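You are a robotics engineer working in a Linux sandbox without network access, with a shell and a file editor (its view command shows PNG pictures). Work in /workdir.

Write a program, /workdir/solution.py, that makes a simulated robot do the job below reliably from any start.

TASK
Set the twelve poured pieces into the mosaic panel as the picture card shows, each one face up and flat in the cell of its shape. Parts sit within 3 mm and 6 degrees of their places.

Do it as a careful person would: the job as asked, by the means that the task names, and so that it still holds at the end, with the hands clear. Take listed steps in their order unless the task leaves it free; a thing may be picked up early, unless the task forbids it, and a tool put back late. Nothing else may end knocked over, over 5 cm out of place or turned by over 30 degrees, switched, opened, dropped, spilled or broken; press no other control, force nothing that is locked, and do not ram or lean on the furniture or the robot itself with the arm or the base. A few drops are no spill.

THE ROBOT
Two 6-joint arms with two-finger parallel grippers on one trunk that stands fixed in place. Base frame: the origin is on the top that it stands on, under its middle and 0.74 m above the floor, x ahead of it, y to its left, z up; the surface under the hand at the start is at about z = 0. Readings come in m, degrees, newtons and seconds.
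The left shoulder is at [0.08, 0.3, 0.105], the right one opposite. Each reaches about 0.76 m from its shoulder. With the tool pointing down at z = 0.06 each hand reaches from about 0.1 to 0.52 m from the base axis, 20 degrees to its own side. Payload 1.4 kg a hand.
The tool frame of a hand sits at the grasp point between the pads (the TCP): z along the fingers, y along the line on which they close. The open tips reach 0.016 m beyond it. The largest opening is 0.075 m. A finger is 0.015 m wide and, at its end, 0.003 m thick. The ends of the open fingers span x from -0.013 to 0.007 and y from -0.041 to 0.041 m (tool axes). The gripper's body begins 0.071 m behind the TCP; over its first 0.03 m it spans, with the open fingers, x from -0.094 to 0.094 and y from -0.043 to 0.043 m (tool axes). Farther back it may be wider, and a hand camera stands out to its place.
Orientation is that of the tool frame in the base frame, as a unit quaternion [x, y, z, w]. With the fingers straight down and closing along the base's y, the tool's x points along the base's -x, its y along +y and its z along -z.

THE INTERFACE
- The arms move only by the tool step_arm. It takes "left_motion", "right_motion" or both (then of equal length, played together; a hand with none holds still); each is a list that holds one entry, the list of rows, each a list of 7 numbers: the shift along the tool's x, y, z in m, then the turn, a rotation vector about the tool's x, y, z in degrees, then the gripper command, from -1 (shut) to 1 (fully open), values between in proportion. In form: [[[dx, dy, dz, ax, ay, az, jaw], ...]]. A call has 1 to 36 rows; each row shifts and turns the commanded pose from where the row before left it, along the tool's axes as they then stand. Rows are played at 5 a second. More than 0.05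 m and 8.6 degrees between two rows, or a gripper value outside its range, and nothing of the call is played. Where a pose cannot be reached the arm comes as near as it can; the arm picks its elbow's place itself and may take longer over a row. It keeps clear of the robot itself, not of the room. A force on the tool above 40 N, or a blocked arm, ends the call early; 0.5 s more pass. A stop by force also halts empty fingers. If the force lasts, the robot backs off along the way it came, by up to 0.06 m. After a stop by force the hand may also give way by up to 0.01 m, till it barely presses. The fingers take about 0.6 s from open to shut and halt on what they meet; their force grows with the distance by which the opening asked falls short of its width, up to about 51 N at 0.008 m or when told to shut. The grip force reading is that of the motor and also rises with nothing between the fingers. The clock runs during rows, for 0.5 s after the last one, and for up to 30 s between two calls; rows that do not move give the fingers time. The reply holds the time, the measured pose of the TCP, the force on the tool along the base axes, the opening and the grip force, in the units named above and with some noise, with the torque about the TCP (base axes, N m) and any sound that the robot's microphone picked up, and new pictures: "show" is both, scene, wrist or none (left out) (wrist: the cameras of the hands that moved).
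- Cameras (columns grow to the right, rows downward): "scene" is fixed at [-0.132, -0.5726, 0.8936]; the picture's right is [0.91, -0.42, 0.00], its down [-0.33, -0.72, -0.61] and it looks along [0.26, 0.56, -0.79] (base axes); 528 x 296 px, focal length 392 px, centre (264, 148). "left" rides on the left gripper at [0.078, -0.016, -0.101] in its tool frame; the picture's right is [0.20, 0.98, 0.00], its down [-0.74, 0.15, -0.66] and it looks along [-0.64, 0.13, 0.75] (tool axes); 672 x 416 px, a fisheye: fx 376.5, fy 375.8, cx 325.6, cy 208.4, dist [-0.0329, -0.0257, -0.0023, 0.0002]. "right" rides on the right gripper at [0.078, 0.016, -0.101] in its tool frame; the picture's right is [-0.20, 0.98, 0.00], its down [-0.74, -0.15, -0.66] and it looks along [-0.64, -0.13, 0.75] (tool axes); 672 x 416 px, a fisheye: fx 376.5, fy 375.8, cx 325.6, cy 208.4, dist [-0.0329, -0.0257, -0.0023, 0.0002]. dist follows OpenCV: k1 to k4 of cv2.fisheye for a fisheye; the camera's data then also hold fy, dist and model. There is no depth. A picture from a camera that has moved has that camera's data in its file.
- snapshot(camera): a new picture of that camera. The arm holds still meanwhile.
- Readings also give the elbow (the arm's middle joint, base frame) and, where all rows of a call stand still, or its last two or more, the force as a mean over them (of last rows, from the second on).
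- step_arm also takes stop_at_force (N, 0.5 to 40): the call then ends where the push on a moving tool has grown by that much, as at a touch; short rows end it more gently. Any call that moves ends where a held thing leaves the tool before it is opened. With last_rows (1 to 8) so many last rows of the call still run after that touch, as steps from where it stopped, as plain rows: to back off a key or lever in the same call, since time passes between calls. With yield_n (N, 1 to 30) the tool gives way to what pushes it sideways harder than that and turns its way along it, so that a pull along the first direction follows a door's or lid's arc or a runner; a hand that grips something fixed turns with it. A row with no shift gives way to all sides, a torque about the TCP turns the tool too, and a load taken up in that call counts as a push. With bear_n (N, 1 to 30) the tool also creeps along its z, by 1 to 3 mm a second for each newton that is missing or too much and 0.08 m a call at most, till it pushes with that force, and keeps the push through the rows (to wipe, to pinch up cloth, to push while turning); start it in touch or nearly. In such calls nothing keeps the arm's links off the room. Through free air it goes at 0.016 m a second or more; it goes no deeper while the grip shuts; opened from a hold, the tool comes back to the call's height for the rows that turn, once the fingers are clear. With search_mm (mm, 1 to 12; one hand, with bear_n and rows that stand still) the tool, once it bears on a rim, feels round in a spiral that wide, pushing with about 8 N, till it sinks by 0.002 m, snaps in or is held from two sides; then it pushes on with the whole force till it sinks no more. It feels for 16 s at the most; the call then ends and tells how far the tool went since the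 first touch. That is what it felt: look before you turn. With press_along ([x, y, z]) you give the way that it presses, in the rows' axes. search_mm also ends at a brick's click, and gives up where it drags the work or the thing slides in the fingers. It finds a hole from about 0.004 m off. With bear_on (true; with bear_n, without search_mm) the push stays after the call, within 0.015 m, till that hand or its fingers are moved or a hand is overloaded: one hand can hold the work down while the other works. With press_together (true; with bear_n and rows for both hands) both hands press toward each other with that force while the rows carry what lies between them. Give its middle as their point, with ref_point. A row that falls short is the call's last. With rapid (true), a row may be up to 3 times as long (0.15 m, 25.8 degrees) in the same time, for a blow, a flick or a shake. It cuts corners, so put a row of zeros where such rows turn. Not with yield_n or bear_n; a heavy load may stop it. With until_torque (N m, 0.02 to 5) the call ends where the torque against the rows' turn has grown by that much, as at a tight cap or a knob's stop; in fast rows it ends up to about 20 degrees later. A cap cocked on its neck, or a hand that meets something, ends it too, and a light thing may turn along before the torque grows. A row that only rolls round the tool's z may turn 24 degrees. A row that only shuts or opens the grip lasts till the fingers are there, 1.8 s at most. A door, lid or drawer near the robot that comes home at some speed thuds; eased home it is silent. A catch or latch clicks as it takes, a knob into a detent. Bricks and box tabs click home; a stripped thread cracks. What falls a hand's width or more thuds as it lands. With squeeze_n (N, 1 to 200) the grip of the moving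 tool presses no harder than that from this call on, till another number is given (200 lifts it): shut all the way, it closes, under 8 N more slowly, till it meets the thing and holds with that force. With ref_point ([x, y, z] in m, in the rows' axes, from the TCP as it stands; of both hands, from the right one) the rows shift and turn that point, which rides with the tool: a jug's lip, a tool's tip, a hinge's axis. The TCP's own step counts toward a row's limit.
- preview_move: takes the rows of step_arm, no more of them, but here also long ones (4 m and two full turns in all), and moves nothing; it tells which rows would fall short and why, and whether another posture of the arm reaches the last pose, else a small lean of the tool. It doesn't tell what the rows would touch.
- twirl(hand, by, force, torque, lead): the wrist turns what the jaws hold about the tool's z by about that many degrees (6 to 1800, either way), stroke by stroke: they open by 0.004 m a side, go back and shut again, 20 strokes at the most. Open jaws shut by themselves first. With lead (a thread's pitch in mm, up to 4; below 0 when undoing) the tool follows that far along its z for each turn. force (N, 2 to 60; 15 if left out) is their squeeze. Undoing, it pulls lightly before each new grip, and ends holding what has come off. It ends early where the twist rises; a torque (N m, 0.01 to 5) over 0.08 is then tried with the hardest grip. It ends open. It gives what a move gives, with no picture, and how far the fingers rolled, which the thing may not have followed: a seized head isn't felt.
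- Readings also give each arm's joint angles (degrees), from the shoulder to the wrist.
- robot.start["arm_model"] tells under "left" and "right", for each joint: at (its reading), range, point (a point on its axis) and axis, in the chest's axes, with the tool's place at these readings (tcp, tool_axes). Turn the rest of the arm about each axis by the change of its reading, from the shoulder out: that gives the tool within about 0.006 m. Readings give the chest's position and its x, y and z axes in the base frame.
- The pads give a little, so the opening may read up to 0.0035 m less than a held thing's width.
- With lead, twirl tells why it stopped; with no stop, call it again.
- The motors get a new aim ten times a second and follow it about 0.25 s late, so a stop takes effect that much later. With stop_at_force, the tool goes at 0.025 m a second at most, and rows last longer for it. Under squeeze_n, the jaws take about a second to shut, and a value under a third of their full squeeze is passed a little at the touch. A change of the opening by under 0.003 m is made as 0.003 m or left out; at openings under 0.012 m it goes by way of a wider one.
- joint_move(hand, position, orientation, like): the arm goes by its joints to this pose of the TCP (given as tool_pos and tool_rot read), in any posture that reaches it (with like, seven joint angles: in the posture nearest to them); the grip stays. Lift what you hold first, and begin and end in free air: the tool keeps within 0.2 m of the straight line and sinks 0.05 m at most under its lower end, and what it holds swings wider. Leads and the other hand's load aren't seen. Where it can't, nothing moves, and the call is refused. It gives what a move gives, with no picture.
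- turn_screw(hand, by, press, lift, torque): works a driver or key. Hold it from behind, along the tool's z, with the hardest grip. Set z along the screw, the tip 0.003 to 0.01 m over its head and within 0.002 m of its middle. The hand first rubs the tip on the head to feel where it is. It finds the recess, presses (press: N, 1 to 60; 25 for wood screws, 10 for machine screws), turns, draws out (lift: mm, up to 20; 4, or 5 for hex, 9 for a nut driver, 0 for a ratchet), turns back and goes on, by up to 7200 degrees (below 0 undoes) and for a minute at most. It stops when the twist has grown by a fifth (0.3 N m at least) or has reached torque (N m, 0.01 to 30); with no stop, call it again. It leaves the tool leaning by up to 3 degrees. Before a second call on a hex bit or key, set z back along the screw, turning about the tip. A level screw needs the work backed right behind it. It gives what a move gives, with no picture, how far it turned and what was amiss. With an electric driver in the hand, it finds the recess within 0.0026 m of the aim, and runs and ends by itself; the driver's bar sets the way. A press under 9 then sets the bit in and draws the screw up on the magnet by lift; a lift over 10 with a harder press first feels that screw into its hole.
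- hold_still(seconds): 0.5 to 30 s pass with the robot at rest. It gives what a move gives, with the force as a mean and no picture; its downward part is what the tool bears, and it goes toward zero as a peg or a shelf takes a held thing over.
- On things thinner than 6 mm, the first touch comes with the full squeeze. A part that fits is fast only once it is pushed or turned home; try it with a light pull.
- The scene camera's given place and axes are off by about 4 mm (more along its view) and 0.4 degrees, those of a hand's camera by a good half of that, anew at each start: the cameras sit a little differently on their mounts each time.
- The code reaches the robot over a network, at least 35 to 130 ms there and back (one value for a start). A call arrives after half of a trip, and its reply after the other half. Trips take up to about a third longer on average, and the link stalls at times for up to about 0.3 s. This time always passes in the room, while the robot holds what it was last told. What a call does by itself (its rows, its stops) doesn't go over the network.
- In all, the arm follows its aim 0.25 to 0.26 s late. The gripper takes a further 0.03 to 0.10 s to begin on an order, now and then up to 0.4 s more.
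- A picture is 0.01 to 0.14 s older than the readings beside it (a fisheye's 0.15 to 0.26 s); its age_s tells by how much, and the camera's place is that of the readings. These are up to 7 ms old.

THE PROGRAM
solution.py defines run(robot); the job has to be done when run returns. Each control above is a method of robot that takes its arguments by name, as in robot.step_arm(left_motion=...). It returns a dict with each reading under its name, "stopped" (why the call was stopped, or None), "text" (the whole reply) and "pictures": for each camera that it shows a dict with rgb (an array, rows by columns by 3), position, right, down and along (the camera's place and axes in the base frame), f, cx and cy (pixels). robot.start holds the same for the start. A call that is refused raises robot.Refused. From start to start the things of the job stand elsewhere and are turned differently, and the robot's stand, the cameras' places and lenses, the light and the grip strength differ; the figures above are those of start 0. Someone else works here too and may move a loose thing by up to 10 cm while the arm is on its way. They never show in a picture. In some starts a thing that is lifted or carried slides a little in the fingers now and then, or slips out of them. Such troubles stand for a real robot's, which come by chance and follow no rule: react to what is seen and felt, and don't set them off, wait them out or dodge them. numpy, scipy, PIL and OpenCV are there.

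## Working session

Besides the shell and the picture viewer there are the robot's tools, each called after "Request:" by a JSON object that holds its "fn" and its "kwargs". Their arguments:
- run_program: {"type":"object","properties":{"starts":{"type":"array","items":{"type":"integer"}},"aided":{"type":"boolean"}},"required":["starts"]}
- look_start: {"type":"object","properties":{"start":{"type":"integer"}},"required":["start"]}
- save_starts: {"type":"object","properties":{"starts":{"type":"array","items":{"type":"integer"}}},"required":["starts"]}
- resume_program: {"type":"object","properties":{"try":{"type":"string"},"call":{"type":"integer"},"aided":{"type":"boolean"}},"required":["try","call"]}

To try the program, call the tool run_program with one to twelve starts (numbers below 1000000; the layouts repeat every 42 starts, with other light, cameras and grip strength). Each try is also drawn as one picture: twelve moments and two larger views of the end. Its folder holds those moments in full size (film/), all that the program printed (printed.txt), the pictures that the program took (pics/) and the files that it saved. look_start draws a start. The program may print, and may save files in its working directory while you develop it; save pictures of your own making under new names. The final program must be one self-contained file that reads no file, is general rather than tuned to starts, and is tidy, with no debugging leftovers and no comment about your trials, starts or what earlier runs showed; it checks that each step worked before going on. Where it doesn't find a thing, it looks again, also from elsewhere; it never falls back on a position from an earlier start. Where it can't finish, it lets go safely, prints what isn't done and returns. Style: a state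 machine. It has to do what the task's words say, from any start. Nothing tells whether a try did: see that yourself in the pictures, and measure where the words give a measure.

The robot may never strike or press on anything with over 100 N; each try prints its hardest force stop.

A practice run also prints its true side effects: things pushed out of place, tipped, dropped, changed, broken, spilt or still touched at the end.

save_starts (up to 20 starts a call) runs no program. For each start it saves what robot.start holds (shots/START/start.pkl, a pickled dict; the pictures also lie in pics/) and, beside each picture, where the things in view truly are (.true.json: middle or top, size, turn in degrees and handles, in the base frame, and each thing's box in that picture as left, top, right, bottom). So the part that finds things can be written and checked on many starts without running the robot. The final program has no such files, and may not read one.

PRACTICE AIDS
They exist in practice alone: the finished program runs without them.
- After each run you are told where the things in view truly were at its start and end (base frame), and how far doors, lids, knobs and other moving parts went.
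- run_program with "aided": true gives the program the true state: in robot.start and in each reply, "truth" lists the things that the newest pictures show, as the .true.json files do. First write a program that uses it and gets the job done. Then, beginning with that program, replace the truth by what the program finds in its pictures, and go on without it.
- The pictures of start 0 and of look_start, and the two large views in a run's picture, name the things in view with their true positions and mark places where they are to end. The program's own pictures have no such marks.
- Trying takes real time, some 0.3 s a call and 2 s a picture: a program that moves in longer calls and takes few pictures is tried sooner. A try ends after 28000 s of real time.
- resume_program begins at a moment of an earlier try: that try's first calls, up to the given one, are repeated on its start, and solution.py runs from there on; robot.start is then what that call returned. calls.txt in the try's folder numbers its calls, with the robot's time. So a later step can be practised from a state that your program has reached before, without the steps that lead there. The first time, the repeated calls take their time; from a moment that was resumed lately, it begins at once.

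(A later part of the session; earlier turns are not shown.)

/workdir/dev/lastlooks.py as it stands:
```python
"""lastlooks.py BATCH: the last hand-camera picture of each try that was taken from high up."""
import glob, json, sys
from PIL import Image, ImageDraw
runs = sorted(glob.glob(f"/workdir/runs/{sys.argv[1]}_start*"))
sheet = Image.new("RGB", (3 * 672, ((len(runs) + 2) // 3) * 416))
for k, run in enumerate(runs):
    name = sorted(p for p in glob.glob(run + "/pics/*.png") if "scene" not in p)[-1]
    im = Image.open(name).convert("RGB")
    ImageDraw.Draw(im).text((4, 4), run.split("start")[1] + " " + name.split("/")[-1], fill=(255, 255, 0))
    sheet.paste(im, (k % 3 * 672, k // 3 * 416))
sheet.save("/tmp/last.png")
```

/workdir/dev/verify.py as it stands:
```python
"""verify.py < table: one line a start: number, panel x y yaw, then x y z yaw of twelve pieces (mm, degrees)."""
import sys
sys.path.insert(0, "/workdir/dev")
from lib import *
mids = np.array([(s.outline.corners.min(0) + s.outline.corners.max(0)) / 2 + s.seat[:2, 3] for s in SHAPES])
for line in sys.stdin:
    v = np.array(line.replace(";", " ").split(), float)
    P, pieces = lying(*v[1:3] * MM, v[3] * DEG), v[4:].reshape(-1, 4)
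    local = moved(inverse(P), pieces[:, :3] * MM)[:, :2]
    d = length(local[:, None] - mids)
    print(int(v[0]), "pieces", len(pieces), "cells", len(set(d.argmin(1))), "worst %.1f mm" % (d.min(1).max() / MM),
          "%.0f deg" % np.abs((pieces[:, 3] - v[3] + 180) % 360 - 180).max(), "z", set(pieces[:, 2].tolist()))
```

View /tmp/a.png

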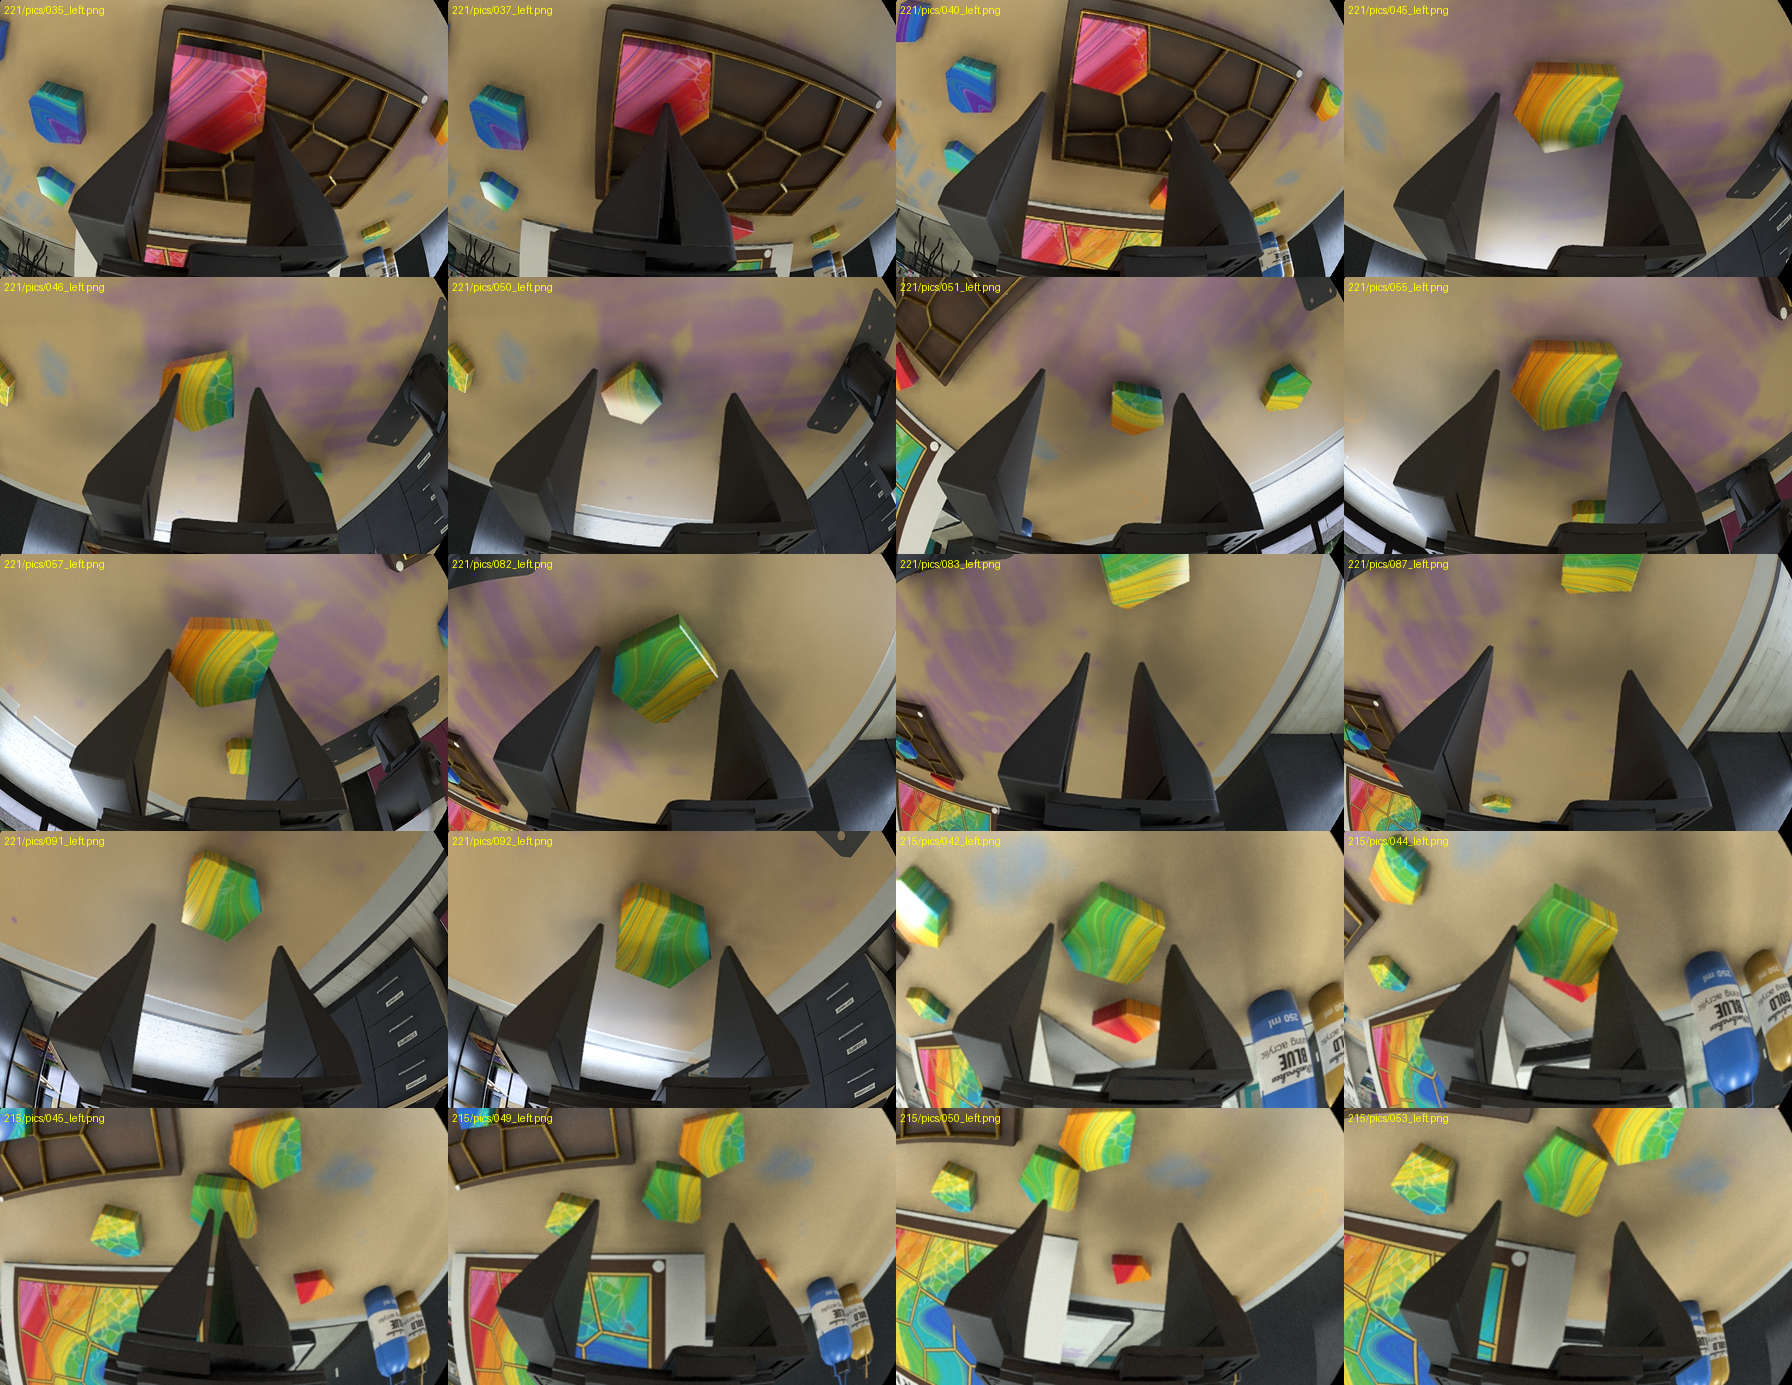

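Request:
{"fn": "run_program", "kwargs": {"starts": [224,225,226,227,228,229,230,231,232,233,234,235], "aided": false}}

```text
start 224: the program ran to its end; ended at 574 s after 204 calls; force stops 0; side effects: none; picture: runs/026_start224/film.png
truly, at the start (base frame, m): mosaic panel middle [0.391, 0.198, 0.011], turned -172.0 degrees; poured mosaic piece middle [0.355, 0.001, 0.008], turned -115.0 degrees; poured mosaic piece middle [0.463, 0.442, 0.008], turned -99.0 degrees; poured mosaic piece middle [0.244, -0.191, 0.008], turned -110.0 degrees; poured mosaic piece middle [0.608, 0.417, 0.008], turned 87.0 degrees; poured mosaic piece middle [0.477, -0.07, 0.008], turned -96.0 degrees; poured mosaic piece middle [0.266, 0.387, 0.008], turned 92.0 degrees; poured mosaic piece middle [0.161, 0.24, 0.008], turned 95.0 degrees; poured mosaic piece middle [0.355, 0.384, 0.008], turned 1.0 degrees; poured mosaic piece middle [0.344, -0.123, 0.008], turned -176.0 degrees; poured mosaic piece middle [0.205, 0.07, 0.008], turned -18.0 degrees; poured mosaic piece middle [0.377, 0.538, 0.008], turned 96.0 degrees; poured mosaic piece middle [0.439, 0.036, 0.008], turned -57.0 degrees; grooved mold wall middle [0.38, -0.32, 0.02], turned -180.0 degrees; grooved mold wall middle [0.38, -0.395, 0.02], turned -180.0 degrees; round mold core middle [0.47, -0.54, 0.009], turned -90.0 degrees
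truly, at the end (base frame, m): mosaic panel middle [0.391, 0.198, 0.011], turned -172.0 degrees; poured mosaic piece middle [0.459, 0.256, 0.022], turned -172.0 degrees; poured mosaic piece middle [0.415, 0.246, 0.022], turned -172.0 degrees; poured mosaic piece middle [0.364, 0.247, 0.022], turned -173.0 degrees; poured mosaic piece middle [0.313, 0.232, 0.022], turned -172.0 degrees; poured mosaic piece middle [0.462, 0.205, 0.022], turned -173.0 degrees; poured mosaic piece middle [0.409, 0.194, 0.022], turned -171.0 degrees; poured mosaic piece middle [0.361, 0.203, 0.022], turned -172.0 degrees; poured mosaic piece middle [0.319, 0.177, 0.022], turned -173.0 degrees; poured mosaic piece middle [0.475, 0.157, 0.022], turned -172.0 degrees; poured mosaic piece middle [0.429, 0.154, 0.022], turned -172.0 degrees; poured mosaic piece middle [0.374, 0.15, 0.022], turned -173.0 degrees; poured mosaic piece middle [0.328, 0.137, 0.022], turned -172.0 degrees; grooved mold wall middle [0.38, -0.395, 0.02], turned -180.0 degrees; grooved mold wall middle [0.38, -0.32, 0.02], turned -180.0 degrees; mold base plate middle [0.34, -0.62, 0.038], turned -90.0 degrees
All twelve pieces are set.

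start 225: the program ran to its end; ended at 397 s after 154 calls; force stops 0; side effects: none; picture: runs/026_start225/film.png
truly, at the start (base frame, m): mosaic panel middle [0.221, 0.033, 0.011], turned -163.0 degrees; poured mosaic piece middle [0.223, -0.249, 0.008], turned -30.0 degrees; poured mosaic piece middle [0.377, 0.367, 0.008], turned 122.0 degrees; poured mosaic piece middle [0.219, -0.148, 0.008], turned -37.0 degrees; poured mosaic piece middle [0.281, 0.368, 0.008], turned 89.0 degrees; poured mosaic piece middle [0.486, -0.215, 0.008], turned 155.0 degrees; poured mosaic piece middle [0.143, 0.223, 0.008], turned -120.0 degrees; poured mosaic piece middle [0.427, 0.13, 0.008], turned -66.0 degrees; poured mosaic piece middle [0.311, 0.202, 0.008], turned -39.0 degrees; poured mosaic piece middle [0.413, 0.027, 0.008], turned -32.0 degrees; poured mosaic piece middle [0.408, -0.098, 0.008], turned 135.0 degrees; poured mosaic piece middle [0.273, 0.465, 0.008], turned -56.0 degrees; poured mosaic piece middle [0.305, -0.282, 0.008], turned -178.0 degrees; grooved mold wall middle [0.33, -0.37, 0.02], turned -180.0 degrees; grooved mold wall middle [0.33, -0.445, 0.02], turned -180.0 degrees; paint bottle middle [0.59, 0.46, 0.093], turned -100.0 degrees
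truly, at the end (base frame, m): mosaic panel middle [0.221, 0.033, 0.011], turned -163.0 degrees; poured mosaic piece middle [0.277, 0.102, 0.022], turned -162.0 degrees; poured mosaic piece middle [0.236, 0.085, 0.022], turned -163.0 degrees; poured mosaic piece middle [0.186, 0.077, 0.022], turned -163.0 degrees; poured mosaic piece middle [0.139, 0.055, 0.022], turned -163.0 degrees; poured mosaic piece middle [0.29, 0.052, 0.022], turned -163.0 degrees; poured mosaic piece middle [0.24, 0.033, 0.022], turned -162.0 degrees; poured mosaic piece middle [0.191, 0.034, 0.022], turned -163.0 degrees; poured mosaic piece middle [0.154, 0.001, 0.022], turned -162.0 degrees; poured mosaic piece middle [0.312, 0.008, 0.022], turned -163.0 degrees; poured mosaic piece middle [0.266, -0.003, 0.022], turned -163.0 degrees; poured mosaic piece middle [0.213, -0.018, 0.022], turned -162.0 degrees; poured mosaic piece middle [0.17, -0.039, 0.022], turned -163.0 degrees; grooved mold wall middle [0.33, -0.445, 0.02], turned -180.0 degrees; grooved mold wall middle [0.33, -0.37, 0.02], turned -180.0 degrees; round mold core middle [0.42, -0.59, 0.009], turned -90.0 degrees
All twelve pieces are set.

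start 226: the program ran to its end; ended at 411 s after 157 calls; force stops 0; side effects: none; picture: runs/026_start226/film.png
truly, at the start (base frame, m): mosaic panel middle [0.331, 0.207, 0.011], turned -87.0 degrees; poured mosaic piece middle [0.232, 0.427, 0.008], turned 125.0 degrees; poured mosaic piece middle [0.5, 0.499, 0.008], turned -12.0 degrees; poured mosaic piece middle [0.337, -0.002, 0.008], turned -89.0 degrees; poured mosaic piece middle [0.23, 0.52, 0.008], turned 178.0 degrees; poured mosaic piece middle [0.101, 0.084, 0.008], turned 141.0 degrees; poured mosaic piece middle [0.181, 0.168, 0.008], turned 99.0 degrees; poured mosaic piece middle [0.389, 0.379, 0.008], turned -76.0 degrees; poured mosaic piece middle [0.147, 0.433, 0.008], turned -84.0 degrees; poured mosaic piece middle [0.446, -0.084, 0.008], turned -45.0 degrees; poured mosaic piece middle [0.127, -0.004, 0.008], turned -26.0 degrees; poured mosaic piece middle [0.374, 0.529, 0.008], turned -113.0 degrees; poured mosaic piece middle [0.469, 0.117, 0.008], turned -94.0 degrees; grooved mold wall middle [0.38, -0.295, 0.02], turned -180.0 degrees; grooved mold wall middle [0.38, -0.22, 0.02], turned -180.0 degrees; round mold core middle [0.47, -0.44, 0.009], turned -90.0 degrees
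truly, at the end (base frame, m): mosaic panel middle [0.331, 0.207, 0.011], turned -87.0 degrees; poured mosaic piece middle [0.278, 0.28, 0.022], turned -87.0 degrees; poured mosaic piece middle [0.285, 0.236, 0.022], turned -87.0 degrees; poured mosaic piece middle [0.279, 0.185, 0.022], turned -87.0 degrees; poured mosaic piece middle [0.289, 0.133, 0.022], turned -88.0 degrees; poured mosaic piece middle [0.331, 0.28, 0.022], turned -88.0 degrees; poured mosaic piece middle [0.336, 0.225, 0.022], turned -87.0 degrees; poured mosaic piece middle [0.323, 0.179, 0.022], turned -87.0 degrees; poured mosaic piece middle [0.346, 0.134, 0.022], turned -87.0 degrees; poured mosaic piece middle [0.377, 0.288, 0.022], turned -88.0 degrees; poured mosaic piece middle [0.379, 0.242, 0.022], turned -88.0 degrees; poured mosaic piece middle [0.377, 0.187, 0.022], turned -87.0 degrees; poured mosaic piece middle [0.387, 0.14, 0.022], turned -88.0 degrees; mold base plate middle [0.34, -0.52, 0.038], turned -90.0 degrees; grooved mold wall middle [0.38, -0.295, 0.02], turned -180.0 degrees; grooved mold wall middle [0.38, -0.22, 0.02], turned -180.0 degrees
All twelve pieces are set.

start 227: the program ran to its end; ended at 447 s after 159 calls; force stops 0; side effects: none; picture: runs/026_start227/film.png
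truly, at the start (base frame, m): mosaic panel middle [0.398, 0.13, 0.011], turned 172.0 degrees; poured mosaic piece middle [0.373, -0.03, 0.008], turned 177.0 degrees; poured mosaic piece middle [0.454, 0.465, 0.008], turned -8.0 degrees; poured mosaic piece middle [0.505, -0.169, 0.008], turned 77.0 degrees; poured mosaic piece middle [0.405, 0.319, 0.008], turned -50.0 degrees; poured mosaic piece middle [0.078, -0.086, 0.008], turned -99.0 degrees; poured mosaic piece middle [0.158, 0.117, 0.008], turned -78.0 degrees; poured mosaic piece middle [0.317, 0.285, 0.008], turned -1.0 degrees; poured mosaic piece middle [0.511, 0.363, 0.008], turned 167.0 degrees; poured mosaic piece middle [0.371, -0.289, 0.008], turned 153.0 degrees; poured mosaic piece middle [0.23, -0.1, 0.008], turned -25.0 degrees; poured mosaic piece middle [0.219, 0.336, 0.008], turned -164.0 degrees; poured mosaic piece middle [0.236, -0.224, 0.008], turned 3.0 degrees; grooved mold wall middle [0.38, -0.42, 0.02], turned -180.0 degrees; grooved mold wall middle [0.38, -0.495, 0.02], turned -180.0 degrees; paint bottle middle [0.64, 0.41, 0.093], turned -100.0 degrees
truly, at the end (base frame, m): mosaic panel middle [0.398, 0.13, 0.011], turned 172.0 degrees; poured mosaic piece middle [0.479, 0.167, 0.022], turned 172.0 degrees; poured mosaic piece middle [0.434, 0.17, 0.022], turned 171.0 degrees; poured mosaic piece middle [0.387, 0.186, 0.022], turned 172.0 degrees; poured mosaic piece middle [0.334, 0.185, 0.022], turned 172.0 degrees; poured mosaic piece middle [0.47, 0.117, 0.022], turned 172.0 degrees; poured mosaic piece middle [0.415, 0.122, 0.022], turned 171.0 degrees; poured mosaic piece middle [0.372, 0.144, 0.022], turned 172.0 degrees; poured mosaic piece middle [0.324,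 0.131, 0.022], turned 171.0 degrees; poured mosaic piece middle [0.469, 0.068, 0.022], turned 171.0 degrees; poured mosaic piece middle [0.424, 0.078, 0.022], turned 172.0 degrees; poured mosaic piece middle [0.37, 0.089, 0.022], turned 172.0 degrees; poured mosaic piece middle [0.321, 0.089, 0.022], turned 171.0 degrees; grooved mold wall middle [0.38, -0.42, 0.02], turned -180.0 degrees; grooved mold wall middle [0.38, -0.495, 0.02], turned -180.0 degrees; mold base plate middle [0.34, -0.72, 0.038], turned -90.0 degrees
All twelve pieces are set.

start 228: the program ran to its end; ended at 490 s after 185 calls; force stops 0; side effects: none; picture: runs/026_start228/film.png
truly, at the start (base frame, m): mosaic panel middle [0.35, 0.09, 0.011], turned -90.0 degrees; poured mosaic piece middle [0.185, 0.058, 0.008], turned 56.0 degrees; poured mosaic piece middle [0.367, 0.27, 0.008], turned 123.0 degrees; poured mosaic piece middle [0.371, -0.271, 0.008], turned 160.0 degrees; poured mosaic piece middle [0.331, 0.363, 0.008], turned -96.0 degrees; poured mosaic piece middle [0.423, -0.105, 0.008], turned -128.0 degrees; poured mosaic piece middle [0.068, 0.131, 0.008], turned 44.0 degrees; poured mosaic piece middle [0.456, 0.375, 0.008], turned -125.0 degrees; poured mosaic piece middle [0.489, 0.112, 0.008], turned 161.0 degrees; poured mosaic piece middle [0.257, -0.146, 0.008], turned 86.0 degrees; poured mosaic piece middle [0.522, -0.245, 0.008], turned 140.0 degrees; poured mosaic piece middle [0.415, 0.479, 0.008], turned 166.0 degrees; poured mosaic piece middle [0.181, -0.202, 0.008], turned -99.0 degrees; grooved mold wall middle [0.38, -0.37, 0.02], turned -180.0 degrees; grooved mold wall middle [0.38, -0.445, 0.02], turned -180.0 degrees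; paint bottle middle [0.64, 0.46, 0.093], turned -100.0 degrees
truly, at the end (base frame, m): mosaic panel middle [0.35, 0.09, 0.011], turned -90.0 degrees; poured mosaic piece middle [0.301, 0.165, 0.022], turned -90.0 degrees; poured mosaic piece middle [0.305, 0.12, 0.022], turned -90.0 degrees; poured mosaic piece middle [0.297, 0.07, 0.022], turned -90.0 degrees; poured mosaic piece middle [0.305, 0.018, 0.022], turned -90.0 degrees; poured mosaic piece middle [0.353, 0.162, 0.022], turned -91.0 degrees; poured mosaic piece middle [0.355, 0.108, 0.022], turned -90.0 degrees; poured mosaic piece middle [0.341, 0.062, 0.022], turned -89.0 degrees; poured mosaic piece middle [0.361, 0.016, 0.022], turned -90.0 degrees; poured mosaic piece middle [0.401, 0.17, 0.022], turned -90.0 degrees; poured mosaic piece middle [0.399, 0.123, 0.022], turned -90.0 degrees; poured mosaic piece middle [0.395, 0.069, 0.022], turned -90.0 degrees; poured mosaic piece middle [0.403, 0.021, 0.022], turned -90.0 degrees; grooved mold wall middle [0.38, -0.445, 0.02], turned -180.0 degrees; grooved mold wall middle [0.38, -0.37, 0.02], turned -180.0 degrees; mold base plate middle [0.34, -0.67, 0.038], turned -90.0 degrees
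All twelve pieces are set.

start 229: the program ran to its end; ended at 442 s after 174 calls; force stops 0; side effects: none; picture: runs/026_start229/film.png
truly, at the start (base frame, m): mosaic panel middle [0.337, -0.065, 0.011], turned -89.0 degrees; poured mosaic piece middle [0.162, -0.183, 0.008], turned 11.0 degrees; poured mosaic piece middle [0.369, 0.204, 0.008], turned -68.0 degrees; poured mosaic piece middle [0.628, -0.365, 0.008], turned 152.0 degrees; poured mosaic piece middle [0.14, 0.143, 0.008], turned 137.0 degrees; poured mosaic piece middle [0.299, -0.233, 0.008], turned -84.0 degrees; poured mosaic piece middle [0.37, 0.111, 0.008], turned -122.0 degrees; poured mosaic piece middle [0.395, 0.364, 0.008], turned -14.0 degrees; poured mosaic piece middle [0.243, 0.229, 0.008], turned -16.0 degrees; poured mosaic piece middle [0.382, -0.306, 0.008], turned 178.0 degrees; poured mosaic piece middle [0.151, -0.02, 0.008], turned -146.0 degrees; poured mosaic piece middle [0.472, -0.106, 0.008], turned 86.0 degrees; poured mosaic piece middle [0.458, -0.262, 0.008], turned 99.0 degrees; grooved mold wall middle [0.38, -0.52, 0.02], turned -180.0 degrees; paint bottle middle [0.64, 0.31, 0.093], turned -100.0 degrees; paint bottle middle [0.67, 0.39, 0.093], turned -80.0 degrees
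truly, at the end (base frame, m): mosaic panel middle [0.337, -0.065, 0.011], turned -89.0 degrees; poured mosaic piece middle [0.286, 0.009, 0.022], turned -89.0 degrees; poured mosaic piece middle [0.291, -0.035, 0.022], turned -89.0 degrees; poured mosaic piece middle [0.284, -0.085, 0.022], turned -88.0 degrees; poured mosaic piece middle [0.294, -0.138, 0.022], turned -88.0 degrees; poured mosaic piece middle [0.339, 0.007, 0.022], turned -89.0 degrees; poured mosaic piece middle [0.342, -0.047, 0.022], turned -89.0 degrees; poured mosaic piece middle [0.328, -0.093, 0.022], turned -90.0 degrees; poured mosaic piece middle [0.349, -0.139, 0.022], turned -89.0 degrees; poured mosaic piece middle [0.386, 0.015, 0.022], turned -89.0 degrees; poured mosaic piece middle [0.386, -0.031, 0.022], turned -89.0 degrees; poured mosaic piece middle [0.383, -0.087, 0.022], turned -89.0 degrees; poured mosaic piece middle [0.391, -0.132, 0.022], turned -89.0 degrees; grooved mold wall middle [0.38, -0.52, 0.02], turned -180.0 degrees; grooved mold wall middle [0.38, -0.595, 0.02], turned -180.0 degrees; paint bottle middle [0.64, 0.31, 0.093], turned -100.0 degrees
All twelve pieces are set.

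start 230: the program ran to its end; ended at 482 s after 165 calls; force stops 0; side effects: none; picture: runs/026_start230/film.png
truly, at the start (base frame, m): mosaic panel middle [0.365, 0.071, 0.011], turned 87.0 degrees; poured mosaic piece middle [0.182, 0.094, 0.008], turned -84.0 degrees; poured mosaic piece middle [0.483, 0.5, 0.008], turned -120.0 degrees; poured mosaic piece middle [0.415, -0.1, 0.008], turned 155.0 degrees; poured mosaic piece middle [0.313, 0.274, 0.008], turned -17.0 degrees; poured mosaic piece middle [0.596, -0.123, 0.008], turned -115.0 degrees; poured mosaic piece middle [0.445, 0.273, 0.008], turned -101.0 degrees; poured mosaic piece middle [0.247, 0.428, 0.008], turned 157.0 degrees; poured mosaic piece middle [0.189, 0.272, 0.008], turned -71.0 degrees; poured mosaic piece middle [0.3, -0.107, 0.008], turned -32.0 degrees; poured mosaic piece middle [0.193, -0.18, 0.008], turned -44.0 degrees; poured mosaic piece middle [0.413, 0.378, 0.008], turned 161.0 degrees; poured mosaic piece middle [0.461, -0.246, 0.008], turned -153.0 degrees; grooved mold wall middle [0.38, -0.32, 0.02], turned -180.0 degrees; grooved mold wall middle [0.38, -0.395, 0.02], turned -180.0 degrees; picture card middle [0.613, 0.176, 0.133], turned -91.0 degrees
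truly, at the end (base frame, m): mosaic panel middle [0.365, 0.071, 0.011], turned 87.0 degrees; poured mosaic piece middle [0.409, -0.007, 0.022], turned 86.0 degrees; poured mosaic piece middle [0.408, 0.038, 0.022], turned 87.0 degrees; poured mosaic piece middle [0.419, 0.088, 0.022], turned 86.0 degrees; poured mosaic piece middle [0.414, 0.14, 0.022], turned 87.0 degrees; poured mosaic piece middle [0.357, -0.001, 0.022], turned 87.0 degrees; poured mosaic piece middle [0.357, 0.053, 0.022], turned 87.0 degrees; poured mosaic piece middle [0.376, 0.098, 0.022], turned 86.0 degrees; poured mosaic piece middle [0.359, 0.145, 0.022], turned 87.0 degrees; poured mosaic piece middle [0.309, -0.005, 0.022], turned 87.0 degrees; poured mosaic piece middle [0.314, 0.041, 0.022], turned 86.0 degrees; poured mosaic piece middle [0.32, 0.096, 0.022], turned 87.0 degrees; poured mosaic piece middle [0.317, 0.143, 0.022], turned 88.0 degrees; grooved mold wall middle [0.38, -0.395, 0.02], turned -180.0 degrees; grooved mold wall middle [0.38, -0.32, 0.02], turned -180.0 degrees; mold base plate middle [0.34, -0.62, 0.038], turned -90.0 degrees
All twelve pieces are set.

start 231: the program ran to its end; ended at 474 s after 183 calls; force stops 0; side effects: none; picture: runs/026_start231/film.png
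truly, at the start (base frame, m): mosaic panel middle [0.339, 0.013, 0.011], turned -88.0 degrees; poured mosaic piece middle [0.305, -0.217, 0.008], turned 76.0 degrees; poured mosaic piece middle [0.447, 0.338, 0.008], turned -146.0 degrees; poured mosaic piece middle [0.166, -0.117, 0.008], turned -43.0 degrees; poured mosaic piece middle [0.173, 0.078, 0.008], turned 48.0 degrees; poured mosaic piece middle [0.222, -0.235, 0.008], turned 4.0 degrees; poured mosaic piece middle [0.243, 0.283, 0.008], turned -153.0 degrees; poured mosaic piece middle [0.371, 0.212, 0.008], turned -166.0 degrees; poured mosaic piece middle [0.188, 0.177, 0.008], turned -63.0 degrees; poured mosaic piece middle [0.436, -0.324, 0.008], turned 12.0 degrees; poured mosaic piece middle [0.304, -0.303, 0.008], turned -140.0 degrees; poured mosaic piece middle [0.323, 0.427, 0.008], turned -17.0 degrees; poured mosaic piece middle [0.433, -0.165, 0.008], turned -44.0 degrees; grooved mold wall middle [0.38, -0.42, 0.02], turned -180.0 degrees; grooved mold wall middle [0.38, -0.495, 0.02], turned -180.0 degrees; paint bottle middle [0.64, 0.41, 0.093], turned -100.0 degrees
truly, at the end (base frame, m): mosaic panel middle [0.339, 0.013, 0.011], turned -88.0 degrees; poured mosaic piece middle [0.287, 0.086, 0.022], turned -87.0 degrees; poured mosaic piece middle [0.293, 0.042, 0.022], turned -87.0 degrees; poured mosaic piece middle [0.287, -0.009, 0.022], turned -88.0 degrees; poured mosaic piece middle [0.298, -0.061, 0.022], turned -88.0 degrees; poured mosaic piece middle [0.339, 0.086, 0.022], turned -88.0 degrees; poured mosaic piece middle [0.344, 0.032, 0.022], turned -88.0 degrees; poured mosaic piece middle [0.331, -0.015, 0.022], turned -89.0 degrees; poured mosaic piece middle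 [0.353, -0.06, 0.022], turned -88.0 degrees; poured mosaic piece middle [0.387, 0.094, 0.022], turned -89.0 degrees; poured mosaic piece middle [0.387, 0.047, 0.022], turned -88.0 degrees; poured mosaic piece middle [0.385, -0.008, 0.022], turned -88.0 degrees; poured mosaic piece middle [0.393, -0.054, 0.022], turned -88.0 degrees; grooved mold wall middle [0.38, -0.42, 0.02], turned -180.0 degrees; grooved mold wall middle [0.38, -0.495, 0.02], turned -180.0 degrees; mold base plate middle [0.34, -0.72, 0.038], turned -90.0 degrees
All twelve pieces are set.

start 232: the program ran to its end; ended at 393 s after 156 calls; force stops 0; side effects: none; picture: runs/026_start232/film.png
truly, at the start (base frame, m): mosaic panel middle [0.387, 0.04, 0.011], turned 94.0 degrees; poured mosaic piece middle [0.195, 0.005, 0.008], turned -165.0 degrees; poured mosaic piece middle [0.589, 0.306, 0.008], turned -40.0 degrees; poured mosaic piece middle [0.209, -0.106, 0.008], turned 5.0 degrees; poured mosaic piece middle [0.438, 0.381, 0.008], turned 166.0 degrees; poured mosaic piece middle [0.187, -0.185, 0.008], turned 33.0 degrees; poured mosaic piece middle [0.153, 0.183, 0.008], turned 178.0 degrees; poured mosaic piece middle [0.416, 0.212, 0.008], turned -175.0 degrees; poured mosaic piece middle [0.095, 0.012, 0.008], turned -91.0 degrees; poured mosaic piece middle [0.352, -0.253, 0.008], turned 177.0 degrees; poured mosaic piece middle [0.517, -0.26, 0.008], turned -94.0 degrees; poured mosaic piece middle [0.2, 0.341, 0.008], turned 66.0 degrees; poured mosaic piece middle [0.389, -0.147, 0.008], turned -154.0 degrees; grooved mold wall middle [0.38, -0.42, 0.02], turned -180.0 degrees; grooved mold wall middle [0.38, -0.495, 0.02], turned -180.0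 degrees; paint bottle middle [0.64, 0.41, 0.093], turned -100.0 degrees
truly, at the end (base frame, m): mosaic panel middle [0.387, 0.04, 0.011], turned 94.0 degrees; poured mosaic piece middle [0.441, -0.031, 0.022], turned 94.0 degrees; poured mosaic piece middle [0.433, 0.014, 0.022], turned 94.0 degrees; poured mosaic piece middle [0.438, 0.065, 0.022], turned 94.0 degrees; poured mosaic piece middle [0.426, 0.115, 0.022], turned 94.0 degrees; poured mosaic piece middle [0.39, -0.032, 0.022], turned 94.0 degrees; poured mosaic piece middle [0.382, 0.022, 0.022], turned 95.0 degrees; poured mosaic piece middle [0.393, 0.069, 0.022], turned 94.0 degrees; poured mosaic piece middle [0.371, 0.113, 0.022], turned 94.0 degrees; poured mosaic piece middle [0.343, -0.042, 0.022], turned 94.0 degrees; poured mosaic piece middle [0.34, 0.003, 0.022], turned 94.0 degrees; poured mosaic piece middle [0.339, 0.058, 0.022], turned 94.0 degrees; poured mosaic piece middle [0.329, 0.106, 0.022], turned 94.0 degrees; grooved mold wall middle [0.38, -0.42, 0.02], turned -180.0 degrees; grooved mold wall middle [0.38, -0.495, 0.02], turned -180.0 degrees; mold base plate middle [0.34, -0.72, 0.038], turned -90.0 degrees
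All twelve pieces are set.

start 233: the program ran to its end; ended at 435 s after 170 calls; force stops 0; side effects: none; picture: runs/026_start233/film.png
truly, at the start (base frame, m): mosaic panel middle [0.304, 0.064, 0.011], turned -89.0 degrees; poured mosaic piece middle [0.14, -0.234, 0.008], turned 27.0 degrees; poured mosaic piece middle [0.161, 0.352, 0.008], turned -42.0 degrees; poured mosaic piece middle [0.221, -0.16, 0.008], turned -124.0 degrees; poured mosaic piece middle [0.138, -0.01, 0.008], turned -174.0 degrees; poured mosaic piece middle [0.394, -0.156, 0.008], turned 79.0 degrees; poured mosaic piece middle [0.312, 0.314, 0.008], turned -146.0 degrees; poured mosaic piece middle [0.411, 0.233, 0.008], turned 160.0 degrees; poured mosaic piece middle [0.168, 0.246, 0.008], turned -174.0 degrees; poured mosaic piece middle [0.304, -0.126, 0.008], turned -82.0 degrees; poured mosaic piece middle [0.441, 0.006, 0.008], turned -12.0 degrees; poured mosaic piece middle [0.398, 0.417, 0.008], turned -100.0 degrees; poured mosaic piece middle [0.418, -0.273, 0.008], turned -20.0 degrees; grooved mold wall middle [0.33, -0.42, 0.02], turned -180.0 degrees; paint bottle middle [0.59, 0.41, 0.093], turned -100.0 degrees; grooved mold wall middle [0.33, -0.495, 0.02], turned -180.0 degrees
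truly, at the end (base frame, m): mosaic panel middle [0.304, 0.064, 0.011], turned -89.0 degrees; poured mosaic piece middle [0.253, 0.138, 0.022], turned -88.0 degrees; poured mosaic piece middle [0.258, 0.093, 0.022], turned -88.0 degrees; poured mosaic piece middle [0.252, 0.042, 0.022], turned -89.0 degrees; poured mosaic piece middle [0.261, -0.009, 0.022], turned -89.0 degrees; poured mosaic piece middle [0.306, 0.136, 0.022], turned -89.0 degrees; poured mosaic piece middle [0.309, 0.082, 0.022], turned -89.0 degrees; poured mosaic piece middle [0.295, 0.035, 0.022], turned -89.0 degrees; poured mosaic piece middle [0.316, -0.01, 0.022], turned -89.0 degrees; poured mosaic piece middle [0.352, 0.144, 0.022], turned -89.0 degrees; poured mosaic piece middle [0.352, 0.098, 0.022], turned -89.0 degrees; poured mosaic piece middle [0.35, 0.043, 0.022], turned -89.0 degrees; poured mosaic piece middle [0.357, -0.005, 0.022], turned -89.0 degrees; grooved mold wall middle [0.33, -0.42, 0.02], turned -180.0 degrees; grooved mold wall middle [0.33, -0.495, 0.02], turned -180.0 degrees; round mold core middle [0.42, -0.64, 0.009], turned -90.0 degrees
All twelve pieces are set.

start 234: the program ran to its end; ended at 429 s after 172 calls; force stops 0; side effects: none; picture: runs/026_start234/film.png
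truly, at the start (base frame, m): mosaic panel middle [0.345, 0.152, 0.011], turned -90.0 degrees; poured mosaic piece middle [0.489, 0.192, 0.008], turned -144.0 degrees; poured mosaic piece middle [0.457, 0.36, 0.008], turned -130.0 degrees; poured mosaic piece middle [0.364, -0.074, 0.008], turned -112.0 degrees; poured mosaic piece middle [0.267, 0.507, 0.008], turned -130.0 degrees; poured mosaic piece middle [0.571, -0.131, 0.008], turned -22.0 degrees; poured mosaic piece middle [0.132, 0.168, 0.008], turned 31.0 degrees; poured mosaic piece middle [0.179, 0.334, 0.008], turned 167.0 degrees; poured mosaic piece middle [0.307, 0.391, 0.008], turned -81.0 degrees; poured mosaic piece middle [0.137, -0.047, 0.008], turned 44.0 degrees; poured mosaic piece middle [0.155, 0.051, 0.008], turned -141.0 degrees; poured mosaic piece middle [0.493, 0.545, 0.008], turned -101.0 degrees; poured mosaic piece middle [0.565, -0.232, 0.008], turned 85.0 degrees; grooved mold wall middle [0.38, -0.32, 0.02], turned -180.0 degrees; grooved mold wall middle [0.38, -0.395, 0.02], turned -180.0 degrees; round mold core middle [0.47, -0.54, 0.009], turned -90.0 degrees
truly, at the end (base frame, m): mosaic panel middle [0.345, 0.152, 0.011], turned -90.0 degrees; poured mosaic piece middle [0.296, 0.228, 0.022], turned -90.0 degrees; poured mosaic piece middle [0.3, 0.182, 0.022], turned -90.0 degrees; poured mosaic piece middle [0.292, 0.132, 0.022], turned -90.0 degrees; poured mosaic piece middle [0.3, 0.081, 0.022], turned -90.0 degrees; poured mosaic piece middle [0.349, 0.224, 0.022], turned -90.0 degrees; poured mosaic piece middle [0.352, 0.17, 0.022], turned -90.0 degrees; poured mosaic piece middle [0.336, 0.124, 0.022], turned -89.0 degrees; poured mosaic piece middle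 [0.356, 0.079, 0.022], turned -90.0 degrees; poured mosaic piece middle [0.396, 0.231, 0.022], turned -90.0 degrees; poured mosaic piece middle [0.394, 0.185, 0.022], turned -90.0 degrees; poured mosaic piece middle [0.391, 0.131, 0.022], turned -90.0 degrees; poured mosaic piece middle [0.398, 0.083, 0.022], turned -90.0 degrees; grooved mold wall middle [0.38, -0.395, 0.02], turned -180.0 degrees; grooved mold wall middle [0.38, -0.32, 0.02], turned -180.0 degrees; mold base plate middle [0.34, -0.62, 0.038], turned -90.0 degrees
All twelve pieces are set.

start 235: the program ran to its end; ended at 536 s after 191 calls; force stops 0; side effects: none; picture: runs/026_start235/film.png
truly, at the start (base frame, m): mosaic panel middle [0.362, 0.066, 0.011], turned -163.0 degrees; poured mosaic piece middle [0.284, -0.158, 0.008], turned 88.0 degrees; poured mosaic piece middle [0.521, 0.324, 0.008], turned -84.0 degrees; poured mosaic piece middle [0.584, -0.23, 0.008], turned -22.0 degrees; poured mosaic piece middle [0.13, 0.074, 0.008], turned 143.0 degrees; poured mosaic piece middle [0.192, -0.272, 0.008], turned -57.0 degrees; poured mosaic piece middle [0.378, 0.3, 0.008], turned 100.0 degrees; poured mosaic piece middle [0.161, 0.181, 0.008], turned -143.0 degrees; poured mosaic piece middle [0.288, 0.251, 0.008], turned 51.0 degrees; poured mosaic piece middle [0.414, -0.307, 0.008], turned -50.0 degrees; poured mosaic piece middle [0.177, -0.044, 0.008], turned -152.0 degrees; poured mosaic piece middle [0.378, 0.445, 0.008], turned 76.0 degrees; poured mosaic piece middle [0.098, -0.143, 0.008], turned -4.0 degrees; grooved mold wall middle [0.38, -0.42, 0.02], turned -180.0 degrees; grooved mold wall middle [0.38, -0.495, 0.02], turned -180.0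 degrees; paint bottle middle [0.64, 0.41, 0.093], turned -100.0 degrees
truly, at the end (base frame, m): mosaic panel middle [0.362, 0.066, 0.011], turned -163.0 degrees; poured mosaic piece middle [0.42, 0.135, 0.022], turned -163.0 degrees; poured mosaic piece middle [0.378, 0.118, 0.022], turned -163.0 degrees; poured mosaic piece middle [0.328, 0.11, 0.022], turned -163.0 degrees; poured mosaic piece middle [0.28, 0.088, 0.022], turned -163.0 degrees; poured mosaic piece middle [0.432, 0.085, 0.022], turned -163.0 degrees; poured mosaic piece middle [0.381, 0.066, 0.022], turned -163.0 degrees; poured mosaic piece middle [0.333, 0.067, 0.022], turned -162.0 degrees; poured mosaic piece middle [0.295, 0.035, 0.022], turned -163.0 degrees; poured mosaic piece middle [0.453, 0.041, 0.022], turned -163.0 degrees; poured mosaic piece middle [0.408, 0.029, 0.022], turned -164.0 degrees; poured mosaic piece middle [0.354, 0.017, 0.022], turned -162.0 degrees; poured mosaic piece middle [0.312, -0.004, 0.022], turned -163.0 degrees; grooved mold wall middle [0.38, -0.42, 0.02], turned -180.0 degrees; grooved mold wall middle [0.38, -0.495, 0.02], turned -180.0 degrees; mold base plate middle [0.34, -0.72, 0.038], turned -90.0 degrees
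All twelve pieces are set.
```

```bash
cd /workdir; python dev/verify.py <<EOF
224 391 198 -172; 459 256 22 -172; 415 246 22 -172; 364 247 22 -173; 313 232 22 -172; 462 205 22 -173; 409 194 22 -171; 361 203 22 -172; 319 177 22 -173; 475 157 22 -172; 429 154 22 -172; 374 150 22 -173; 328 137 22 -172
225 221 33 -163; 277 102 22 -162; 236 85 22 -163; 186 77 22 -163; 139 55 22 -163; 290 52 22 -163; 240 33 22 -162; 191 34 22 -163; 154 1 22 -162; 312 8 22 -163; 266 -3 22 -163; 213 -18 22 -162; 170 -39 22 -163
226 331 207 -87; 278 280 22 -87; 285 236 22 -87; 279 185 22 -87; 289 133 22 -88; 331 280 22 -88; 336 225 22 -87; 323 179 22 -87; 346 134 22 -87; 377 288 22 -88; 379 242 22 -88; 377 187 22 -87; 387 140 22 -88
227 398 130 172; 479 167 22 172; 434 170 22 171; 387 186 22 172; 334 185 22 172; 470 117 22 172; 415 122 22 171; 372 144 22 172; 324 131 22 171; 469 68 22 171; 424 78 22 172; 370 89 22 172; 321 89 22 171
228 350 90 -90; 301 165 22 -90; 305 120 22 -90; 297 70 22 -90; 305 18 22 -90; 353 162 22 -91; 355 108 22 -90; 341 62 22 -89; 361 16 22 -90; 401 170 22 -90; 399 123 22 -90; 395 69 22 -90; 403 21 22 -90
229 337 -65 -89; 286 9 22 -89; 291 -35 22 -89; 284 -85 22 -88; 294 -138 22 -88; 339 7 22 -89; 342 -47 22 -89; 328 -93 22 -90; 349 -139 22 -89; 386 15 22 -89; 386 -31 22 -89; 383 -87 22 -89; 391 -132 22 -89
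230 365 71 87; 409 -7 22 86; 408 38 22 87; 419 88 22 86; 414 140 22 87; 357 -1 22 87; 357 53 22 87; 376 98 22 86; 359 145 22 87; 309 -5 22 87; 314 41 22 86; 320 96 22 87; 317 143 22 88
231 339 13 -88; 287 86 22 -87; 293 42 22 -87; 287 -9 22 -88; 298 -61 22 -88; 339 86 22 -88; 344 32 22 -88; 331 -15 22 -89; 353 -60 22 -88; 387 94 22 -89; 387 47 22 -88; 385 -8 22 -88; 393 -54 22 -88
232 387 40 94; 441 -31 22 94; 433 14 22 94; 438 65 22 94; 426 115 22 94; 390 -32 22 94; 382 22 22 95; 393 69 22 94; 371 113 22 94; 343 -42 22 94; 340 3 22 94; 339 58 22 94; 329 106 22 94
233 304 64 -89; 253 138 22 -88; 258 93 22 -88; 252 42 22 -89; 261 -9 22 -89; 306 136 22 -89; 309 82 22 -89; 295 35 22 -89; 316 -10 22 -89; 352 144 22 -89; 352 98 22 -89; 350 43 22 -89; 357 -5 22 -89
234 345 152 -90; 296 228 22 -90; 300 182 22 -90; 292 132 22 -90; 300 81 22 -90; 349 224 22 -90; 352 170 22 -90; 336 124 22 -89; 356 79 22 -90; 396 231 22 -90; 394 185 22 -90; 391 131 22 -90; 398 83 22 -90
235 362 66 -163; 420 135 22 -163; 378 118 22 -163; 328 110 22 -163; 280 88 22 -163; 432 85 22 -163; 381 66 22 -163; 333 67 22 -162; 295 35 22 -163; 453 41 22 -163; 408 29 22 -164; 354 17 22 -162; 312 -4 22 -163
EOF
for s in $(seq 224 235); do echo "$s: $(grep joint_move runs/026_start$s/calls.txt | tail -n +3 | tr '\n' ';')"; done; python dev/lastlooks.py 026; cmp solution.py runs/026_start235/solution.py && echo same
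```

```text
224 pieces 12 cells 12 worst 2.2 mm 1 deg z {22.0}
225 pieces 12 cells 12 worst 1.6 mm 1 deg z {22.0}
226 pieces 12 cells 12 worst 1.2 mm 1 deg z {22.0}
227 pieces 12 cells 12 worst 1.6 mm 1 deg z {22.0}
228 pieces 12 cells 12 worst 1.1 mm 1 deg z {22.0}
229 pieces 12 cells 12 worst 1.5 mm 1 deg z {22.0}
230 pieces 12 cells 12 worst 1.3 mm 1 deg z {22.0}
231 pieces 12 cells 12 worst 1.5 mm 1 deg z {22.0}
232 pieces 12 cells 12 worst 1.5 mm 1 deg z {22.0}
233 pieces 12 cells 12 worst 1.3 mm 1 deg z {22.0}
234 pieces 12 cells 12 worst 1.1 mm 1 deg z {22.0}
235 pieces 12 cells 12 worst 1.1 mm 1 deg z {22.0}
224: 
225: 96 261.3 s joint_move;
226: 
227: 
228: 
229: 
230: 
231: 64 167.3 s joint_move;
232: 
233: 34 100.2 s joint_move;
234: 
235: 82 219.2 s joint_move;101 266.2 s joint_move;179 498.9 s joint_move;
same
```

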